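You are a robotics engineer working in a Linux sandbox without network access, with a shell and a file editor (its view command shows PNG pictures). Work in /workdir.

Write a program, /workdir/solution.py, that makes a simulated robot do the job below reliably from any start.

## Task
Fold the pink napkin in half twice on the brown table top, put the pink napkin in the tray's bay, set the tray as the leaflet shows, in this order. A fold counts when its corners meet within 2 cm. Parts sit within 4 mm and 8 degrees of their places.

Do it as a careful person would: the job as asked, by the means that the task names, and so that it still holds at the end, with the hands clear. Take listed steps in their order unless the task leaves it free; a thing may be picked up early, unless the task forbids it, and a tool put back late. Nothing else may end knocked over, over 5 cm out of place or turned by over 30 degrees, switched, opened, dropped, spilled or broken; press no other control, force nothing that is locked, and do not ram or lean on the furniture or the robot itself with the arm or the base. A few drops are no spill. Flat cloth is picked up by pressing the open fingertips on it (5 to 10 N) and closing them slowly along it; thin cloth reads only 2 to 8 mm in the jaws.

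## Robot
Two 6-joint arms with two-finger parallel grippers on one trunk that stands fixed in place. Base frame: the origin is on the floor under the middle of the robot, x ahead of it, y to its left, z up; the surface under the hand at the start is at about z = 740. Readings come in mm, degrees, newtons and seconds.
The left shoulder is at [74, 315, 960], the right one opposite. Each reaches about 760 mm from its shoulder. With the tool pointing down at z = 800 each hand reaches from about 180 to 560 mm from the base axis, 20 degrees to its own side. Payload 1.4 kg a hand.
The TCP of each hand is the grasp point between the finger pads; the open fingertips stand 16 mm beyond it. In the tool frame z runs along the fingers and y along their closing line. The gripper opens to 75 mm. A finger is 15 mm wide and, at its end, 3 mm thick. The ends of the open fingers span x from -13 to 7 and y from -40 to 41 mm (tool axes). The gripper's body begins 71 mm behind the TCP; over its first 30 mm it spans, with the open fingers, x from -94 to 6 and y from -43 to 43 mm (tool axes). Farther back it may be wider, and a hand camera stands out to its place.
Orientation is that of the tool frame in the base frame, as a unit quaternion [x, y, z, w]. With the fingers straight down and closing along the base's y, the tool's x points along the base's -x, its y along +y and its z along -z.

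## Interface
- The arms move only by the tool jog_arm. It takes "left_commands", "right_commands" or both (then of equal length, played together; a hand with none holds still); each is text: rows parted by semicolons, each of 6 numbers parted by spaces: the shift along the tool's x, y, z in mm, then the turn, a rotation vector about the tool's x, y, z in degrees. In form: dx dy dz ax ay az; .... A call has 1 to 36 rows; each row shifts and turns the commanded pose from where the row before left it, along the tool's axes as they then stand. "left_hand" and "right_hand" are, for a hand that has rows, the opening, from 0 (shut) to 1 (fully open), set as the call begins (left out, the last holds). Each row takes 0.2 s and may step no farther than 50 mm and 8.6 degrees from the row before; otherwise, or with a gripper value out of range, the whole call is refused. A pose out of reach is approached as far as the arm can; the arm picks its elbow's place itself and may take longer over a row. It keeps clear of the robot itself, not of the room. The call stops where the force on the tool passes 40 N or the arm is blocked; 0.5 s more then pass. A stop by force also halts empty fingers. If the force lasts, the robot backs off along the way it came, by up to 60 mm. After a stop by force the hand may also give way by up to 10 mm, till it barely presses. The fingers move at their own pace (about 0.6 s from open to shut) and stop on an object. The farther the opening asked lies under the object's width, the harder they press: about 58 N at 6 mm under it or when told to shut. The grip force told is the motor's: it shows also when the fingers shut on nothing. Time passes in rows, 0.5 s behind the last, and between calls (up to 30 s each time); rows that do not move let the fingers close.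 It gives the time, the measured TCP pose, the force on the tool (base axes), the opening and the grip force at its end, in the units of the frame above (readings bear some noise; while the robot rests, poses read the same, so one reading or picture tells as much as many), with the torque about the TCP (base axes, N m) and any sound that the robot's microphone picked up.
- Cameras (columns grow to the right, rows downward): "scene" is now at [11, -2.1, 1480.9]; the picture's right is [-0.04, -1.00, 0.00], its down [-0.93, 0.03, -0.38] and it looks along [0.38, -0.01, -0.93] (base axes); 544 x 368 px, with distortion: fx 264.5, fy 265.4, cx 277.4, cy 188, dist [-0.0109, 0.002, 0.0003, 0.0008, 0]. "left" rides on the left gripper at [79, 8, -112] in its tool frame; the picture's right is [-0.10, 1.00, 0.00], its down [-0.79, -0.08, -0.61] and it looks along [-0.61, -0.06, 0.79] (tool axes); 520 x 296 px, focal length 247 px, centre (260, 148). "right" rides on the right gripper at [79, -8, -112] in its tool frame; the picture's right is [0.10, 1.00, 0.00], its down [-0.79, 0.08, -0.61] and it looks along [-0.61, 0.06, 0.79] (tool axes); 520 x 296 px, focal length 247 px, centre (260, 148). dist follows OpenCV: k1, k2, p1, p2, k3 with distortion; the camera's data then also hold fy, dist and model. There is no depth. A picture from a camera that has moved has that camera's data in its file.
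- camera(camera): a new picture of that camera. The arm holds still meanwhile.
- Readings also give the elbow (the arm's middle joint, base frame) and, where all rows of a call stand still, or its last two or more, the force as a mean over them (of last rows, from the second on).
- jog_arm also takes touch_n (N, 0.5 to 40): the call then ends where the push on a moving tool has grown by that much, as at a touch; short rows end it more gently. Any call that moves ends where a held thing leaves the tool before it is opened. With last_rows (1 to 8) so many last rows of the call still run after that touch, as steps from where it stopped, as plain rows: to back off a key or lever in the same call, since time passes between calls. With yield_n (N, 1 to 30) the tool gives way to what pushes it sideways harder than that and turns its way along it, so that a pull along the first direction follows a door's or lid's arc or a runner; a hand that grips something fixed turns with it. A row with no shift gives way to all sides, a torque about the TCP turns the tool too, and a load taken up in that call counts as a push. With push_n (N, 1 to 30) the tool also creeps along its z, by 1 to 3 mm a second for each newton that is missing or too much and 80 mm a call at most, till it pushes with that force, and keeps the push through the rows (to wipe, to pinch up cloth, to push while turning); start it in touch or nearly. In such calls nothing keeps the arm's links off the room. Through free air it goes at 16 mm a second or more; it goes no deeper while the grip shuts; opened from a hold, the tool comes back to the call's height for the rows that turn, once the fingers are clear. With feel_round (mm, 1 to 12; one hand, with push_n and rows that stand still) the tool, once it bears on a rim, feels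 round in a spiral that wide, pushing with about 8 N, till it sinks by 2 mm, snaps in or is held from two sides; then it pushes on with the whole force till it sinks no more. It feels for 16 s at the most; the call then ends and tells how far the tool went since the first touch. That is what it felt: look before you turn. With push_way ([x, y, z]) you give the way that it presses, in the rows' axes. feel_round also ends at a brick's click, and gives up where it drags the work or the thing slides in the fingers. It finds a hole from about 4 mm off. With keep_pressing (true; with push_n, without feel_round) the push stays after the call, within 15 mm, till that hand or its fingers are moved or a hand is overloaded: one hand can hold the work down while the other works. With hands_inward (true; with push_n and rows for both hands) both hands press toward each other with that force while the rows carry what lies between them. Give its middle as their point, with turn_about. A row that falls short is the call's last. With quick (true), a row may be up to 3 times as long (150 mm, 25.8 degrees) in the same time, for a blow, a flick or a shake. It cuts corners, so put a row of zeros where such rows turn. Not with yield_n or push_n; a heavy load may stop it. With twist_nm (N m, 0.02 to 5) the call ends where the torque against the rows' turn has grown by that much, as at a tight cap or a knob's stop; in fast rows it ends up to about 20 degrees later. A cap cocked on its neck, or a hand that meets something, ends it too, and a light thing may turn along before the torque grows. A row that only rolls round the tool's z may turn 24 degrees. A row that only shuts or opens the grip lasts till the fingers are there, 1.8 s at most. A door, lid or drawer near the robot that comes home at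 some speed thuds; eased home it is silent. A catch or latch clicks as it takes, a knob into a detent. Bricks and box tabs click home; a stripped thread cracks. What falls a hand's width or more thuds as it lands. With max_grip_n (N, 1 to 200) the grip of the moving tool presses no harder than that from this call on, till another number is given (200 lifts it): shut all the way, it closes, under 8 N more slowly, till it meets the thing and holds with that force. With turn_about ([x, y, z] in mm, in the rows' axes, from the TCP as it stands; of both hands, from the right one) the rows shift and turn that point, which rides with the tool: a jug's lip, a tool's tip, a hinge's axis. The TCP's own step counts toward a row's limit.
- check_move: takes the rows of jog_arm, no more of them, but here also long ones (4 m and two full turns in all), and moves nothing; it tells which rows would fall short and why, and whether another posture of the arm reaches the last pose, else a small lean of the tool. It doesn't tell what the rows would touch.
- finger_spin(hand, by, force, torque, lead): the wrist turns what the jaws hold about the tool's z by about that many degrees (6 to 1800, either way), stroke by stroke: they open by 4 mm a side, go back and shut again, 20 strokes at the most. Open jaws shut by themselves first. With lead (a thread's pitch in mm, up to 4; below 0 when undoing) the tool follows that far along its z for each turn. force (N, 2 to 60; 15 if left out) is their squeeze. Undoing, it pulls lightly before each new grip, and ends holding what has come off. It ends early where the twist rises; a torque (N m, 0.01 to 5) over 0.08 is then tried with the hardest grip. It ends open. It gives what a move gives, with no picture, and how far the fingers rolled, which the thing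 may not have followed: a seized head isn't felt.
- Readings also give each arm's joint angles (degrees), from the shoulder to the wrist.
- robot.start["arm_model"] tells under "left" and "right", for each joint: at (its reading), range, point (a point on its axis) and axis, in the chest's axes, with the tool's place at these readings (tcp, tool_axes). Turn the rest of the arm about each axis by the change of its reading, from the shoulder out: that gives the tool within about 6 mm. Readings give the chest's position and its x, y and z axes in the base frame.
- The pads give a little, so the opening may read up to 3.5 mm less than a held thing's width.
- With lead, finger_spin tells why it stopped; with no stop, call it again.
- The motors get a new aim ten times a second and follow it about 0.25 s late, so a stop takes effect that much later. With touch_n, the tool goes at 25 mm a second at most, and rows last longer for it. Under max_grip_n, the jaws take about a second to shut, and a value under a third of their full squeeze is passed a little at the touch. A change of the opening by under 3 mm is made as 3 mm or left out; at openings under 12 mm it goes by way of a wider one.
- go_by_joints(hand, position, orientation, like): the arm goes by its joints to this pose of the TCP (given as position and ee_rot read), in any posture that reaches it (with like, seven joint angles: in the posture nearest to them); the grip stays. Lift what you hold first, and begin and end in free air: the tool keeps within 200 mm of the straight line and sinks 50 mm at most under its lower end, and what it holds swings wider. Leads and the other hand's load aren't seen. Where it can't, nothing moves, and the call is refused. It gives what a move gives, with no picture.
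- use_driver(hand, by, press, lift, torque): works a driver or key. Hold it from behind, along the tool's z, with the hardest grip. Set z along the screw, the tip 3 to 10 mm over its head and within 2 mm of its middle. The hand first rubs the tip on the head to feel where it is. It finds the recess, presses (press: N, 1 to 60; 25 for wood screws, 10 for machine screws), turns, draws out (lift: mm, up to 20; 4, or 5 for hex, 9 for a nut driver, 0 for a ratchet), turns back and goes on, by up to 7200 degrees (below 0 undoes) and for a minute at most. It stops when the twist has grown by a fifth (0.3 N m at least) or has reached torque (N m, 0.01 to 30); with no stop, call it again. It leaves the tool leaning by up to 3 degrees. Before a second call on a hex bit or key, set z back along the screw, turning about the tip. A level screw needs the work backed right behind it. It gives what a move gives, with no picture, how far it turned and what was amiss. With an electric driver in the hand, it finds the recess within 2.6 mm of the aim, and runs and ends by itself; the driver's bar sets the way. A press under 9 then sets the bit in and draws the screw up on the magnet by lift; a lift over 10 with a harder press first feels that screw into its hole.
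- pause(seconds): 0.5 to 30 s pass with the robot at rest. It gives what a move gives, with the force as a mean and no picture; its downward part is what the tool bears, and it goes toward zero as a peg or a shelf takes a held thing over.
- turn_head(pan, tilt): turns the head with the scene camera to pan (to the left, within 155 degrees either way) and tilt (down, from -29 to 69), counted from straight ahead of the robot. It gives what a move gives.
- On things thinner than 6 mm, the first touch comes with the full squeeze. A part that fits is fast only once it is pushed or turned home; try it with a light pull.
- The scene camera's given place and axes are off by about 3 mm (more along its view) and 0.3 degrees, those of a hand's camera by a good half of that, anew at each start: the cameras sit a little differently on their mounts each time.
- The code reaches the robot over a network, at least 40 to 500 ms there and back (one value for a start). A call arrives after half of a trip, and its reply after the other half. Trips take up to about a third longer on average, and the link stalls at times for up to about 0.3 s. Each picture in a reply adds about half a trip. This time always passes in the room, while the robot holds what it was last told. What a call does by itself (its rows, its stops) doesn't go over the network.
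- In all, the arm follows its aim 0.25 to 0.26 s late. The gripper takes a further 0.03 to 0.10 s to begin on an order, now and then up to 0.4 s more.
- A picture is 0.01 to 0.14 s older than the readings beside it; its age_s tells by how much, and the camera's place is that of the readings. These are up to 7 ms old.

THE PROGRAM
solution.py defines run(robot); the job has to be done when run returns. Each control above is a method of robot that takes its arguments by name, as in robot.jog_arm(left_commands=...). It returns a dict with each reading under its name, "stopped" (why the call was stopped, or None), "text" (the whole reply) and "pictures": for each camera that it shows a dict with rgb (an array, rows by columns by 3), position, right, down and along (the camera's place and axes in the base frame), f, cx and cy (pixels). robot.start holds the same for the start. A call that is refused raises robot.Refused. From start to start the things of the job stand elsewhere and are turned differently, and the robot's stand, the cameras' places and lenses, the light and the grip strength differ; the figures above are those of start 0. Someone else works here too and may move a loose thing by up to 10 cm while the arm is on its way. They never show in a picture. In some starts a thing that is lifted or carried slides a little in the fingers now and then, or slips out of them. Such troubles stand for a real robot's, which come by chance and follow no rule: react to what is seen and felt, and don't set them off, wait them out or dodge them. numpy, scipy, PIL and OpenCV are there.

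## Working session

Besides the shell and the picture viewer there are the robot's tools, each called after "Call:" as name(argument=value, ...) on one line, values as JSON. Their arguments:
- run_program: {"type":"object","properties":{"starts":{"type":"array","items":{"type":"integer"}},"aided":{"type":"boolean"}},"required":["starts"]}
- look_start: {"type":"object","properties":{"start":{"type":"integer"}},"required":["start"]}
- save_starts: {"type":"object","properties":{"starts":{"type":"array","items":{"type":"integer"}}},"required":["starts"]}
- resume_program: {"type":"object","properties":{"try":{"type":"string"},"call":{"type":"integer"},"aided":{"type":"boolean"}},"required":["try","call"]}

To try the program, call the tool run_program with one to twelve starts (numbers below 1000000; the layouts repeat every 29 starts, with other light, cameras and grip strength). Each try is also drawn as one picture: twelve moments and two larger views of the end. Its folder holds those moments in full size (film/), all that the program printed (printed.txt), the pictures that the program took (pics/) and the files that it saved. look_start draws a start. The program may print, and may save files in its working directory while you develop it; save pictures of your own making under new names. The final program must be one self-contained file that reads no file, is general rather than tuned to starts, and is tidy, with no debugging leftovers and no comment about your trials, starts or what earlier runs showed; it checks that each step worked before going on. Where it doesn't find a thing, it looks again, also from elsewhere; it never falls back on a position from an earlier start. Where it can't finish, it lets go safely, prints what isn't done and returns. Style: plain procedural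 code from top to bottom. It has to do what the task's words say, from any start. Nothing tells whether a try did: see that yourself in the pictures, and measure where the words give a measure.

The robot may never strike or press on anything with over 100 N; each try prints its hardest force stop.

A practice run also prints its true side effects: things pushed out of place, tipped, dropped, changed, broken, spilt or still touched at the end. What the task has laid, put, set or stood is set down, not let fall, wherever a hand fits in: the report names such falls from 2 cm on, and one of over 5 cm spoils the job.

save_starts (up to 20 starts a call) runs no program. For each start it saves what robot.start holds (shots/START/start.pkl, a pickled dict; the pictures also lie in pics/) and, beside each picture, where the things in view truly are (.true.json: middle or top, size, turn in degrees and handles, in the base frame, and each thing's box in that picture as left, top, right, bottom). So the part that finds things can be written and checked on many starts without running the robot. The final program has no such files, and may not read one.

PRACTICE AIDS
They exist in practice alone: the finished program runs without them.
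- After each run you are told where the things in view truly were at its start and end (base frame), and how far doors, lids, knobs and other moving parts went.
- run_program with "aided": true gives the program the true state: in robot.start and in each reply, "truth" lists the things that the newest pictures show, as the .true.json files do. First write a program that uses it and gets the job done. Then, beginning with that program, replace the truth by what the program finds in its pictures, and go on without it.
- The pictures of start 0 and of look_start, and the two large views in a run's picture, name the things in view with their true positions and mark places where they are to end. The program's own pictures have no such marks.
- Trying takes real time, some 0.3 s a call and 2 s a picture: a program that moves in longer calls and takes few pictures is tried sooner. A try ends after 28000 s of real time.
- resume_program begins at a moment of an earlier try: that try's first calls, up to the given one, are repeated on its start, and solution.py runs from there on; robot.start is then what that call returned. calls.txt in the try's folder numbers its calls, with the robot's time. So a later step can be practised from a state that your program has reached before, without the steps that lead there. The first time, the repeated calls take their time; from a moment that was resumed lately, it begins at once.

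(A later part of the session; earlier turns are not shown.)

```bash
cd /workdir/dev; cat src/60_main.py src/20_plan.py
```

```text
# ---------------------------------------------------------------- the job

def put_aside(hand):
    """Set the load down on the table, at a spot where the hand has room, or else where it is."""
    load = ARM[hand].load
    if foot(hand)[2] < TABLE + 110 and ground_at(foot(hand)[None])[0]:
        glide(hand, raised(tool(hand), TABLE + 115 - 55 * (load.kind != 'rose') - foot(hand)[2]), 6, free=False)
    spots = np.vstack([free_spots(load.thing, relay_point())[:4], free_spots(load.thing, foot(hand), 200)[:4]])
    for goals in [shift(spots)] * (load.kind != 'rose') + [lying_poses(load.thing, spots)]:
        tools, rating, _ = best_poses(hand, load.thing, goals, inv(load.pose), load.width + 8, [12, 25])
        for pose in tools[rating > 0][np.argsort(-rating[rating > 0])[:9:4]]:
            if travel(hand, raised(pose, 16)):
                return set_down(hand, pose @ load.pose)
    lower(hand, tool(hand), tool(hand)[2, 3] - TABLE)
    release(hand, load_pose(hand))


def free_hands():
    """After a mishap: set down what is still held, and take both hands up."""
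    take_readings(WORLD.robot.pause(seconds=1))
    for arm in ARM.values():
        arm.push = np.zeros(3)
        if arm.load and not holds_load(arm):
            arm.load = None
    empty = [hand for hand in SIDE if ARM[hand].load is None]
    hanging = {hand: line(tool(hand), raised(tool(hand), TABLE + 40 - fingertips(hand)[2]), 9) for hand in empty
               if holds_cloth(hand) and ARM[hand].squeeze > 5 and fingertips(hand)[2] > TABLE + 50}
    if hanging:
        follow(hanging, free=False)
    for hand in empty:
        if tool(hand)[2, 3] < TABLE + 220:
            let_go(hand, 16)
    for hand in set(SIDE) - set(empty):
        travel(OTHER[hand], parking_pose(OTHER[hand]))
        put_aside(hand)
    park_both()


def persist(action, attempts=8):
    """Do a step, and try it again after a mishap."""
    for attempt in range(attempts):
        try:
            if attempt:
                free_hands()
                survey(anew=attempt % 2 == 0)
            return action()
        except Mishap as mishap:
            print('A mishap: %s.' % mishap)
            dbg('MISHAP', mishap)  # DEV
            last = mishap
    raise last


def with_room(cloth_step):
    """Do a step on the napkin. Where the hands lack room, more is cleared away; at last they lean farther."""
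    pitches = np.array([0, -6, 10, -14, -25, 20, -35, 30])
    for margin, count in ((30, 3), (55, 4), (85, 4), (85, 6), (85, 8)):
        try:
            clear_around_napkin(margin)
            return cloth_step(pitches[:count])
        except Crowded as crowded:
            dbg('CROWDED', margin)  # DEV
            last = crowded
    raise last


def lay_napkin_out():
    while WORLD.turns_due:
        with_room(turn_napkin_over)


def fold_once():
    lay_napkin_out()
    with_room(first_fold)


def halve(axis, fold):
    """Fold the napkin, unless it is folded along this axis already, and make sure that it is."""
    def is_folded():
        return napkin_frame(find_napkin())[1 + axis] < 0.65 * NAPKIN

    if not is_folded():
        fold()
        if not is_folded():
            raise Mishap('the napkin has not stayed folded')


def get_ready():
    """Find everything on the table, and the errors of both arms."""
    start_arms(WORLD.robot.start)
    rise_from_start()
    for pan, tilt in ((0, 60), (-10, 64), (8, 56), (0, 67)):
        take_readings(WORLD.robot.turn_head(pan=pan, tilt=tilt))
        scene = look('scene')
        if find_fittings(scene):
            break
    else:
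        raise Mishap('the tray is not to be seen')
    find_things([scene], [])
    for hand in SIDE:
        if not any(calibrate(hand, find_napkin()) for _ in range(3)):
            raise Mishap('the %s camera does not agree with the head camera' % hand)
        if hand == 'left':
            survey(anew=True)


def run(robot):
    WORLD.robot = robot
    jobs = [('lay the napkin out', lay_napkin_out),
            ('fold it', lambda: halve(X, fold_once)),
            ('fold it again', lambda: halve(Y, second_fold)),
            ('put it in the bay', put_napkin_in_bay)]
    jobs += [('set the ' + step.kind, lambda step=step: set_part(step)) for step in STEPS]
    done = 0
    try:
        get_ready()
        checkpoint(0)  # DEV
        for _, action in jobs:
            persist(action)
            done += 1
            checkpoint(done)  # DEV
    except Mishap as mishap:
        print('Stopped, because %s. Not done: %s.' % (mishap, ', '.join(name for name, _ in jobs[done:])))
    for _ in range(3):
        try:
            return free_hands()
        except Mishap as mishap:
            print('A mishap while letting go: %s.' % mishap)

# ---------------------------------------------------------------- shapes and free space

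# The round things as (height, radius) from the foot up.
PROFILE = {
    'flute': [(0, 19), (20, 19), (65, 22.5), (85, 22.5), (118, 20.5)],
    'sleeve': [(0, 30.3), (44, 30.3)],
    'bottle': [(0, 26), (95, 26), (130, 15.5), (146, 12.7), (168, 12.3), (171, 13.6), (184, 13.6)],
    'vase': [(0, 16), (48, 16), (70, 7.7), (84, 9.2)],
    'rose': [(0, 2.7), (100, 2.7), (108, 16.5), (116, 11)],
    'block': [(0, 39), (43, 39)],
}
# A finger's sections as (z, least x, thickness) in the tool frame.
FINGER = np.array([(16, -9, 3), (4, -17, 4.5), (-8, -27, 7), (-20, -40, 11), (-32, -55, 16),
                   (-44, -74, 22), (-56, -88, 24), (-68, -88, 24)], float)
# Middles of the balls that make up the wrist, in the knuckle's frame.
KNUCKLE = np.array([(-37, 0, 0), (-37, 0, 45), (0, 0, 35), (0, 0, 60)], float)
TABLE_HALF = np.array([370.0, 640.0])
# In the tray's frame, whose origin lies on the table under its middle.
TRAY_HALF, TRAY_FLOOR = np.array([140.0, 132.0]), 8.0
RAIL_FRONT, RAIL_TOP = 63.7, 28.0
HOLE_X = 101.9
HOLES = {'left flute': (102.0, 19.7), 'sleeve': (32.0, 30.7), 'vase': (-39.05, 16.73),
         'right flute': (-102.0, 19.7)}


def height_of(kind):
    return PROFILE[kind][-1][0]


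def radius_at(kind, height):
    return np.interp(height, *np.transpose(PROFILE[kind]))


def finger_points(width, side):
    return np.array([(x, side * (width / 2 + out), z) for z, least, thick in FINGER
                     for x in np.linspace(least, 6, int((6 - least) / 16) + 2)
                     for out in (0, thick)])


def hand_balls(width):
    """The gripper with its camera as balls (x, y, z, radius) in the tool frame."""
    balls = [(*point, 0) for side in (1, -1) for point in finger_points(width, side)]
    balls += [(x, y, -76, 14) for x in (-80, -56, -32, -8) for y in (-32, -11, 11, 32)]
    balls += [(-44, 0, z, 34) for z in (-105, -135)] + [(-44, 0, -166, 45)]
    balls += [(x, 0, -132, 9) for x in (0, 20, 40, 60)]
    balls += [(x, y, z, 11) for x, z in ((77, -127), (94, -114), (98, -120), (82, -133))
              for y in (-20, 0, 20)]
    return np.array(balls, float)


def load_balls(load):
    """What the hand holds as balls in the tool frame."""
    heights = np.linspace(0, height_of(load.kind), int(height_of(load.kind) / 20) + 2)
    points = [radius_at(load.kind, z) * level(angle) + z * UP
              for z in heights for angle in range(0, 360, 36)]
    return np.c_[carried(load.pose, np.array(points)), np.zeros(len(points))]


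def gap_to_thing(thing, points):
    local = (points - place_of(thing.pose)) @ thing.pose[:3, :3]
    along = local[..., 2]
    aside = np.hypot(local[..., 0], local[..., 1]) - radius_at(thing.kind, along)
    beyond = np.maximum(-along, along - height_of(thing.kind))
    return np.where((aside > 0) & (beyond > 0), np.hypot(aside, beyond), np.maximum(aside, beyond))


def gap_to_box(pose, low, high, points):
    local = (points - place_of(pose)) @ pose[:3, :3]
    return np.maximum(low - local, local - high).max(-1)


def gap_to_edge(points):
    """How far points lie within the table's top."""
    return (TABLE_HALF - abs(points[..., :2] - WORLD.table[:2])).min(-1)


def ground_at(points):
    """How high over the table a thing rests at these points."""
    local = carried(inv(WORLD.tray), points)
    on_tray = (abs(local[..., :2]) < TRAY_HALF).all(-1)
    return on_tray * np.where(local[..., 0] > RAIL_FRONT, RAIL_TOP, WORLD.bay_top / 2)


def gap_to_fittings(points):
    """Distance to the robot's base plate, the leaflet and the tray."""
    gaps = [gap_to_box(np.eye(4), [-200, -430, 850], [160, 430, 872], points),
            gap_to_box(WORLD.leaflet @ turn(Y, 36), [0, -215, -20], [200, 215, 335], points),
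            gap_to_box(WORLD.tray, [*-TRAY_HALF, -9], [RAIL_FRONT, TRAY_HALF[1], WORLD.bay_top], points),
            gap_to_box(WORLD.tray, [RAIL_FRONT, -TRAY_HALF[1], -9], [*TRAY_HALF, RAIL_TOP], points)]
    return np.min(gaps, 0)


def body_points(hand, poses, width, load=None):
    """Middles and radii of the balls that make up hand, load and forearm at each pose."""
    balls = hand_balls(width)
    if load is not None:
        balls = np.vstack([balls, load_balls(load)])
    elbow, wrist, knuckle, _ = chain(hand, joints_for(hand, poses))
    forearm = np.stack([place_of(wrist + share * (elbow - wrist)) for share in (0, 0.2, 0.4, 0.7)], -2)
    links = [carried(poses, balls[:, :3]), forearm, carried(knuckle, KNUCKLE)]
    return np.concatenate(links, -2), np.r_[balls[:, 3], np.full(4 + len(KNUCKLE), 43)]


def gap_between(first, second):
    """The least distance between two sets of balls."""
    (points, radii), (others, other_radii) = ((p[..., r > 0, :], r[r > 0]) for p, r in (first, second))
    spans = norm(points[..., :, None, :] - others[..., None, :, :], axis=-1)
    return (spans - radii[:, None] - other_radii).min((-1, -2))


def clearance(hand, poses, width=JAWS, load=None, but=(), table=0.0, fittings=0.0, other=None, slack=2):
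    """Room around the arm at each pose. The table and the fittings count as that much farther.

    The other hand stands where it is, or at the poses given.
    """
    points, radii = body_points(hand, poses, width, load)
    gaps = [points[..., 2] - TABLE + table, gap_to_fittings(points) + fittings]
    gaps += [gap_to_thing(thing, points) for thing in WORLD.things
             if not any(thing is one for one in but)]
    room = (np.min(gaps, 0) - radii).min(-1)
    elbow = place_of(chain(hand, joints_for(hand, poses))[0])
    upper_arm = root(hand) + np.array([[0, -60], [0, 0], [0.2, 0], [0.4, 0], [0.6, 0]]) @ np.stack([elbow - root(hand), 0 * elbow + UP], -2)
    room = np.minimum(room, gap_between((points[..., :-8, :], radii[:-8]), (upper_arm, np.full(5, 58))))
    other = tool(OTHER[hand]) if other is None else other
    if norm(place_of(poses) - place_of(other), axis=-1).min(initial=999) < 500:
        room = np.minimum(room, gap_between((points, radii), body_points(OTHER[hand], other, width)))
    return np.where(leeway(hand, poses) > slack, room, -99)


def route(hand, goal, room):
    """The shortest way, keeping low with a load, that leaves this much room."""
    arm, start = ARM[hand], tool(hand)
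    ends = place_of(np.array([start, goal]))
    end_room = clearance(hand, np.array([start, goal]), arm.width, arm.load, table=12, slack=-99)
    end_room = np.maximum(end_room, [-40, -8]) - 2
    rng, slack = np.random.default_rng(len(WORLD.things)), min(2, leeway(hand, start) - 1)
    ways = [(0, [start, goal])]
    # Half way there, as the crow flies or as the joints go: the wrist may have to turn the long way round.
    middles = line(start, goal, count=2)[0], chain(hand, (joints_for(hand, start) + joints_for(hand, goal)) / 2)[-1]
    for spread in rng.uniform(0, 1, 1500):
        top = ends[:, 2].min() + rng.uniform(0, 300) * spread ** 0.5
        way = [start]
        for share, pose in zip((0, 0.5, 1), (start, middles[rng.integers(2)], goal)):
            point = place_of(pose) + rng.normal(0, (130 if share == 0.5 else 35) * spread, 3)
            point[2] = max(top, place_of(pose)[2])
            if arm.load is None and share != 0.5:
                pose = pose @ turn(Y, rng.normal(0, 25 * spread)) @ turn(Z, rng.normal(0, 25 * spread))
            way.append(shift(point - place_of(pose)) @ pose)
        way.append(goal)
        length = norm(np.diff(place_of(np.array(way)), axis=0), axis=1).sum()
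        ways.append((length + 150 * spread + (4 * (top - ends[:, 2].min()) if arm.load else 0), way))
    for _, way in sorted(ways, key=lambda entry: entry[0]):
        if leeway(hand, np.array(way[1:])).min() < slack:
            continue
        path = lines(way, 16)
        from_ends = norm(place_of(path)[:, None] - ends, axis=-1)
        need = end_room + 0.12 * from_ends + np.clip(-10 - end_room, 0, 0.4 * from_ends)
        need = np.minimum(room, need.min(1))
        if all((clearance(hand, path[k::4], arm.width, arm.load, table=12, slack=slack) >= need[k::4]).all()
               for k in range(min(4, len(path)))):
            return way
    return None


def travel(hand, goal, within=None, rooms=(25, 15, 8, 2), **options):
    """Go to a pose around all that stands on the table, if there is a way."""
    for room in rooms:
        way = route(hand, goal, room)
        if way:
            follow({hand: lines(way, 18 if ARM[hand].load else 32)}, **options)
            if within:
                settle({hand: goal}, within)
            return True
    return False


def reach_for(hand, goal, within=2.0, **options):
    if not travel(hand, goal, within, **options):
        raise Mishap('the %s hand finds no way' % hand)


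def parking_pose(hand):
    return tool_pose([230, 480 * SIDE[hand], 1020], 45 * SIDE[hand], 20)


def park(hand):
    """Take the hand up and out of the head camera's view."""
    if norm(place_of(tool(hand) - parking_pose(hand))) > 30:
        reach_for(hand, parking_pose(hand), None, rooms=(25, 15, 8, 0, -8))
        renew_aim(hand)


def park_both():
    for hand in sorted(SIDE, key=lambda hand: -tool(hand)[2, 3]):
        park(hand)


def rise_from_start():
    """Before anything is known: straight up, then aside, high above the table."""
    ways = {}
    for hand in SIDE:
        start = tool(hand)
        high = tool_pose([*place_of(start)[:2], 1025], bearing(hand, place_of(start)) / 2, 20)
        ways[hand] = lines([start, high, parking_pose(hand)])
    follow(ways, left_hand=1.0, right_hand=1.0)
    for hand in SIDE:
        renew_aim(hand)
```

```bash
cd /workdir/dev; cat src/30_vision.py src/34_find.py
```

```text
# ---------------------------------------------------------------- pictures

def camera_pose(view, errors):
    return true_pose(view.camera, view.joints, errors) @ shift(errors[9:]) @ view.mount


def project(view, points, pose=None):
    local = carried(inv(view.pose if pose is None else pose), points.reshape(-1, 3))
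    flat = local[:, :2] / np.maximum(local[:, 2:], 1)
    flat = flat * (1 + view.bulge * np.minimum((flat ** 2).sum(1, keepdims=True), 3))
    return (flat * view.focal + view.centre).reshape(points.shape[:-1] + (2,))


def on_plane(view, pixels, height, pose=None):
    """Where the rays of these pixels meet a level plane."""
    pose = view.pose if pose is None else pose
    flat = (pixels - view.centre) / view.focal
    flat = flat / (1 + view.bulge * (flat ** 2).sum(-1, keepdims=True))
    rays = flat @ pose[:3, :2].T + pose[:3, 2]
    return place_of(pose) + rays * (height - pose[2, 3]) / np.minimum(rays[..., 2:], -0.02)


def sample(image, pixels, outside=0.0):
    count = pixels.size // 2
    grid = np.resize(pixels.astype(np.float32), (count // 1000 + 1, 1000, 2))
    values = cv2.remap(image.astype(np.float32), grid, None, cv2.INTER_LINEAR,
                       borderMode=cv2.BORDER_CONSTANT, borderValue=(outside,) * 4)
    return values.reshape((-1,) + image.shape[2:])[:count].reshape(pixels.shape[:-1] + image.shape[2:])


def covered(view, point_sets, grow=0):
    """The mask of the convex hulls of these point sets."""
    mask = np.zeros(view.rgb.shape[:2], np.uint8)
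    for points in point_sets:
        pixels = np.clip(project(view, points), -3000, 3000).round().astype(np.int32)
        cv2.fillConvexPoly(mask, cv2.convexHull(pixels), 1)
    return cv2.dilate(mask, np.ones((2 * grow + 1,) * 2, np.uint8)) > 0


def look(camera):
    """A picture with its camera's true pose and a mask of what the own fingers hide."""
    raw = WORLD.robot.camera(camera=camera)['pictures'][camera]
    pose = shift(raw['position'])
    pose[:3, :3] = np.transpose([raw['right'], raw['down'], raw['along']])
    view = Record(camera=camera, rgb=np.asarray(raw['rgb'], np.float32), pose=pose,
                  focal=np.array([raw['f'], raw.get('fy', raw['f'])]),
                  centre=np.array([raw['cx'], raw['cy']]), bulge=raw.get('dist', [0])[0])
    view.hidden = np.zeros(view.rgb.shape[:2], bool)
    if camera in ARM:
        arm = ARM[camera]
        view.joints, view.mount = arm.joints, inv(chain(camera, arm.joints)[-1]) @ pose
        view.pose = camera_pose(view, arm.errors)
        fingers = [finger_points(arm.width, side) for side in (1, -1)]
        pieces = [points[abs(points[:, 2] - z) < 7] for points in fingers for z in FINGER[1:, 0] + 6]
        pieces.append(np.array(list(product((-88, 8), (-50, 50), (-62, -90)))))
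        view.hidden = covered(view, [carried(tool(camera), points) for points in pieces], 5)
    for hand in set(SIDE) - {camera}:
        points, radii = body_points(hand, tool(hand), ARM[hand].width)
        depths = carried(inv(view.pose), points)[:, 2]
        mask = view.hidden.astype(np.uint8)
        for pixel, radius, depth in zip(project(view, points), radii + 7, depths):
            if depth > 40:
                cv2.circle(mask, tuple(int(v) for v in pixel), int(radius * view.focal[0] / depth), 1, -1)
        view.hidden = mask > 0
    return view


def find_edges(view, image, pixels, normals, reach, blocked=None, rising=None):
    """Along each normal, where the image rises most steeply, and by how much a pixel.

    In an image of several planes any change counts, except at the pixels marked as rising.
    """
    steps = np.arange(-reach - 0.5, reach + 0.51, 0.25)
    spots = pixels[:, None] + steps[:, None] * normals[:, None]
    values = sample(image, spots)
    slopes = values[:, 4:] - values[:, :-4]
    if image.ndim == 3:
        slopes = np.where(rising[:, None], slopes.sum(-1), norm(slopes, axis=-1))
    best = slopes.argmax(1)
    good = sample(view.hidden if blocked is None else blocked, spots, 1.0).max(1) == 0
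    good &= (best > 0) & (best < slopes.shape[1] - 1)
    return pixels + steps[2:-2][best, None] * normals, slopes.max(1) * good


def tints(view, blur=0.8):
    """Log ratios of red to green and of blue to green, and the log brightness."""
    logs = np.log(cv2.GaussianBlur(view.rgb, (0, 0), blur) + 4)
    return np.dstack([logs[..., 0] - logs[..., 1], logs[..., 2] - logs[..., 1], logs.mean(-1)])


# ---------------------------------------------------------------- the napkin's outline

def true_tints(view):
    """Tints against the robot's own grey, which fills the foot of every picture."""
    colours = tints(view)
    return np.moveaxis(colours - np.median(colours[-30:, 200:320], (0, 1)), -1, 0)


def napkin_mask(view):
    red, blue, bright = true_tints(view)
    pink = (red + blue > 0.14) & (blue > -0.07) & (red > 0.07) & (red < 0.62) & (bright > 0.2) & ~view.hidden
    pink = cv2.morphologyEx(pink.astype(np.uint8), cv2.MORPH_OPEN, np.ones((3, 3)))
    count, labels, stats, _ = cv2.connectedComponentsWithStats(pink, connectivity=4)
    sizes = stats[1:, cv2.CC_STAT_AREA]
    return np.isin(labels, 1 + np.flatnonzero(sizes > max(150, 0.08 * sizes.max(initial=0))))


def napkin_edge(view):
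    """Pixels along the napkin's outline, in order. Seen from the head, the arms may cross it."""
    mask = napkin_mask(view)
    contours = cv2.findContours(mask.astype(np.uint8), cv2.RETR_EXTERNAL, cv2.CHAIN_APPROX_NONE)[0]
    if not contours:
        return np.zeros((0, 2))
    pixels = np.vstack(contours)[:, 0].astype(float)
    rise = np.gradient(cv2.GaussianBlur(mask.astype(np.float32), (0, 0), 2))
    inward = unit(sample(np.dstack(rise[::-1]), pixels))
    image = cv2.GaussianBlur(view.rgb[..., 0] + view.rgb[..., 2], (0, 0), 0.7)
    pixels, steep = find_edges(view, image, pixels, inward, 3)
    red, blue, _ = true_tints(view)
    on_wood = sample(red - blue, pixels - 3 * inward) > 0.17
    at_edge = gap_to_edge(on_plane(view, pixels, TABLE)) < 25
    return pixels[(steep > 0.35 * np.percentile(steep, 80) + 3) & (on_wood | at_edge | (view.camera in ARM))]


# ---------------------------------------------------------------- calibration

def outline_field(outline):
    """A function that gives the signed distance of points from a closed outline."""
    middle = outline.mean(0)[:2]
    mask = np.zeros((1400, 1400), np.uint8)
    cv2.fillPoly(mask, [((outline[:, :2] - middle) * 32 + 700 * 16).round().astype(np.int32)], 1, shift=4)
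    field = cv2.distanceTransform(1 - mask, cv2.DIST_L2, 0) - cv2.distanceTransform(mask, cv2.DIST_L2, 0)
    field = cv2.GaussianBlur(field.astype(float) / 2, (0, 0), 4)
    return lambda points: map_coordinates(
        field, ((points[:, :2] - middle) * 2 + 700).T[::-1], order=1, mode='nearest')


def fit_errors(hand, views, outline):
    """Fit the arm's errors so that its views of the napkin agree with the head camera's.

    The head camera's outline is coarse, so it may swell as a whole and at each of some knots.
    """
    field, middle, knots = outline_field(outline), outline.mean(0), np.arange(0, 360, 12)
    spread = np.r_[np.full(6, 3.0), 6, 6, 4, np.full(3, 1.7), 2.0, np.full(len(knots), 0.8)]

    def misses(guess):
        gaps = []
        for view in views:
            points = on_plane(view, view.edge, TABLE + 1.5, camera_pose(view, guess[:12]))
            swell = guess[12] + np.interp(heading(points - middle), knots, guess[13:], period=360)
            sharpness = 100 * (view.pose[2, 3] - TABLE) / ((points - place_of(view.pose)) ** 2).sum(1)
            gaps.append((field(points) - swell) * sharpness)
        return np.r_[np.concatenate(gaps), 0.4 * guess / spread]

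    guess = np.zeros(len(spread))
    for scale in (10, 3, 1, 0.3):
        guess = least_squares(lambda g: soften(misses(g), scale, len(spread)), guess,
                              x_scale=spread, ftol=1e-3, max_nfev=25).x
    return guess[:12], 3 * np.median(abs(misses(guess)[:-len(spread)]))


def soften(misses, scale, priors=0):
    """Residuals whose squares give a Cauchy loss; the last ones, the priors, stay as they are."""
    soft = np.sign(misses) * scale * np.sqrt(np.log1p((misses / scale) ** 2))
    return np.where(np.arange(len(misses)) < len(misses) - priors, soft, misses)


def peek(hand, target, yaw=0, pitch=5, roll=0, distance=360, room=45, slant=31):
    """A picture from about this side that has the target at a slant to the fingers."""
    tries = np.array(list(product((0, -20, 20, -45, 45), (0, 10, 20, 30, 45, -10), (0, 50, 100, 160, -40))))
    back = CAMERA + (distance + tries[:, 2:]) * turn(Y, -slant)[:3, 2]
    poses = tool_pose(target, bearing(hand, target) + yaw + tries[:, 0], pitch + tries[:, 1], roll) @ shift(-back)
    cost = abs(tries) @ [1, 1, 0.2]
    usable = (clearance(hand, poses) > room) & (leeway(hand, poses) > 7)
    for pose in poses[usable][cost[usable].argsort()][:3]:
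        if travel(hand, pose, rooms=(room, 0.7 * room), **{hand + '_hand': 1.0}):
            return look(hand)
    return None


def calibrate(hand, outline):
    """Find the arm's errors from pictures of the flat napkin."""
    middle, views = (outline.max(0) + outline.min(0)) / 2, []
    for side in ((0, 5, 0), (45, 25, 0), (0, 35, 0), (-45, 25, 0), (0, 15, -60), (0, -15, 0), (0, 15, 60)):
        view = peek(hand, middle, *side)
        if view:
            view.edge = napkin_edge(view)[::3]
            views += [view] * (len(view.edge) > 40)
    if len(views) < 4:
        return False
    ARM[hand].errors, miss = fit_errors(hand, views, outline)
    dbg('cal', hand, len(views), ARM[hand].errors, 'miss %.2f' % miss)  # DEV
    return miss < 1.5



# ---------------------------------------------------------------- table, leaflet and tray

def cells(low, high, size):
    """The middles of a grid on the table, indexed by x and y."""
    x, y = np.meshgrid(*(np.arange(a, b + 0.01, size) for a, b in zip(low, high)), indexing='ij')
    return np.dstack([x, y, np.full_like(x, TABLE)])


def match_shape(view, image, height, shape, yaws):
    """The level pose at which the image is highest within a shape and lowest around it."""
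    grid, patch = cells((100, -750), (1060, 750), 4), cells((-280, -280), (280, 280), 4)
    photo = sample(image, project(view, grid + height * UP), float(np.median(image)))
    found = []
    for yaw in yaws:
        inside, outside = shape(*np.moveaxis(carried(turn(Z, -yaw), patch)[..., :2], -1, 0))
        score = cv2.filter2D(photo, -1, inside / inside.sum() - outside / outside.sum())
        score = score[40:-40, 40:-100]
        found.append((score.max(), yaw, grid[40:-40, 40:-100].reshape(-1, 3)[score.argmax()]))
    score, yaw, point = max(found, key=lambda entry: entry[0])
    return shift(point) @ turn(Z, yaw), score


def find_table(view, warmth):
    """The middle of the table's top. Its front face shows as well, which adds a little to it."""
    grid = cells((40, -1000), (1240, 1000), 4)
    beyond = (abs(cells(-TABLE_HALF - 20, TABLE_HALF + 20, 4)[..., :2]) - TABLE_HALF).max(-1)
    inside, outside = (beyond < 0) & (beyond > -24), beyond > 0
    photo = sample(warmth, project(view, grid), float(np.median(warmth)))
    score = cv2.filter2D(photo, -1, inside / inside.sum() - outside / outside.sum(),
                         borderType=cv2.BORDER_REPLICATE)
    return grid.reshape(-1, 3)[score.argmax()] + [6, 0, 0]


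def leaflet_shape(x, y):
    """The white foot of the leaflet, whose frame lies in the middle of its front edge."""
    inside = (x > 0) & (x < 70) & (abs(y) < 205) & ((x < 20) | (abs(y) > 170))
    return inside, ((x < 0) & (x > -20) & (abs(y) < 210)) | ((x > 0) & (x < 70) & (abs(abs(y) - 255) < 25))


def tray_shape(x, y):
    beyond = np.maximum(abs(x) - TRAY_HALF[0], abs(y) - TRAY_HALF[1])
    hole = np.any([np.hypot(x - HOLE_X, y - at) < radius for at, radius in HOLES.values()], 0)
    return (beyond < 0) & ((beyond > -30) | (x > RAIL_FRONT)) & ~hole, ((beyond > 8) & (beyond < 32)) | hole


def rail_edges():
    """Points on the edges of the rail's top in the tray's frame, and the way into the wood."""
    around, across, along = level(np.arange(0, 360, 7.5)), np.linspace(-125, 125, 50), np.linspace(70, 135, 16)
    edges = [([HOLE_X, at, 0] + radius * around, around) for at, radius in HOLES.values()]
    edges += [(np.c_[0 * across + x, across, 0 * across], [way, 0, 0])
              for x, way in ((RAIL_FRONT, 1), (TRAY_HALF[0], -1))]
    edges += [(np.c_[along, 0 * along + side * TRAY_HALF[1], 0 * along], [0, -side, 0]) for side in (1, -1)]
    return (np.vstack([points for points, _ in edges]) + RAIL_TOP * UP,
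            np.vstack([np.broadcast_to(way, points.shape) for points, way in edges]))


def picture_normals(view, points, ways, tangents):
    """Unit vectors in the picture across an edge, toward the side that ways points to."""
    pixels = project(view, points)
    across = unit(project(view, points + 0.3 * tangents) - pixels)[..., ::-1] * [1, -1]
    return across * np.sign((across * (project(view, points + 0.3 * ways) - pixels)).sum(-1, keepdims=True))


def fit_tray(view, pose, blocked=None):
    """Refine the tray's pose by the edges of its rail. Also gives how many edge points agree."""
    points, ways = rail_edges()
    image = cv2.GaussianBlur(100 * np.log(view.rgb[..., :2].mean(-1) + 10), (0, 0), 0.7)
    spread, change = np.array([8, 8, 3, 0.7, 0.7, 3]), np.zeros(6)
    pivot = shift([HOLE_X, 0, RAIL_TOP])
    scale = view.focal[0] / norm(place_of(pose @ pivot) - place_of(view.pose))

    def moved(step):
        return pose @ pivot @ step_pose(step) @ inv(pivot)

    for reach in np.maximum(np.array([10, 7, 4, 2.5, 1.5]) * scale, 1.5):
        now = moved(change)
        spots, inward = carried(now, points), ways @ now[:3, :3].T
        normals = picture_normals(view, spots, inward, np.cross(inward, UP))
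        found, steep = find_edges(view, image, project(view, spots), normals, reach, blocked)
        good = steep > 2.5

        def misses(step):
            return ((project(view, carried(moved(step), points)) - found) * normals).sum(1)[good]

        change = least_squares(lambda step: soften(np.r_[misses(step), step / spread], reach / 5, 6), change).x
    return moved(change), int((abs(misses(change)) < 0.6).sum())


def levelled(pose):
    return shift([*place_of(pose)[:2], TABLE]) @ turn(Z, heading(pose[:3, 0]))


def find_fittings(view):
    """Table, leaflet and tray in a picture of the head camera."""
    red, blue, bright = np.moveaxis(tints(view), -1, 0)
    WORLD.table = find_table(view, np.clip(red, 0.05, 0.25) - 0.1 * np.clip(bright, 4.2, 5.2))
    WORLD.leaflet, white = match_shape(view, bright - 2 * abs(red), 0, leaflet_shape, range(-24, 25, 3))
    yellow = np.maximum(red / 2 - blue, np.median((red / 2 - blue)[80:180, 140:400]))
    tray, oak = match_shape(view, yellow + 0.1 * bright, 24, tray_shape, range(-24, 25, 3))
    tray, agree = fit_tray(view, tray)
    WORLD.tray = levelled(tray)
    dbg('fittings', WORLD.table, 'leaf', pose_step(WORLD.leaflet)[[0, 1, 5]], '%.2f' % white, 'tray', pose_step(WORLD.tray)[[0, 1, 5]], '%.2f' % oak, agree)  # DEV
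    return agree > 100


def find_hole(view, centre, radius):
    """Where the rim of a dark hole lies on the level of this point, and how much of it shows."""
    bright, around = cv2.GaussianBlur(view.rgb.mean(-1), (0, 0), 0.8), level(np.arange(0, 360, 3))

    def across_rim(image, centres, band):
        rings = radius + band * np.array([-1, 1])[:, None, None, None]
        return sample(image, project(view, centres[:, None] + rings * around), 1.0)

    centres = centre + cells((-18, -18), (18, 18), 1).reshape(-1, 3) - TABLE * UP
    inside, outside = np.log(across_rim(bright, centres, 1.3) + 10)
    rise = np.clip(outside - inside, -0.4, 0.4) * (across_rim(view.hidden, centres, 1.3).max(0) == 0)
    best = rise.sum(1).argmax()
    shown = rise[best] > 0.2
    centres = centres[best] + cells((-1.5, -1.5), (1.5, 1.5), 0.1).reshape(-1, 3) - TABLE * UP
    inside, outside = across_rim(bright, centres, 0.6)
    return centres[(outside - inside)[:, shown].sum(1).argmax()], shown.mean()
```

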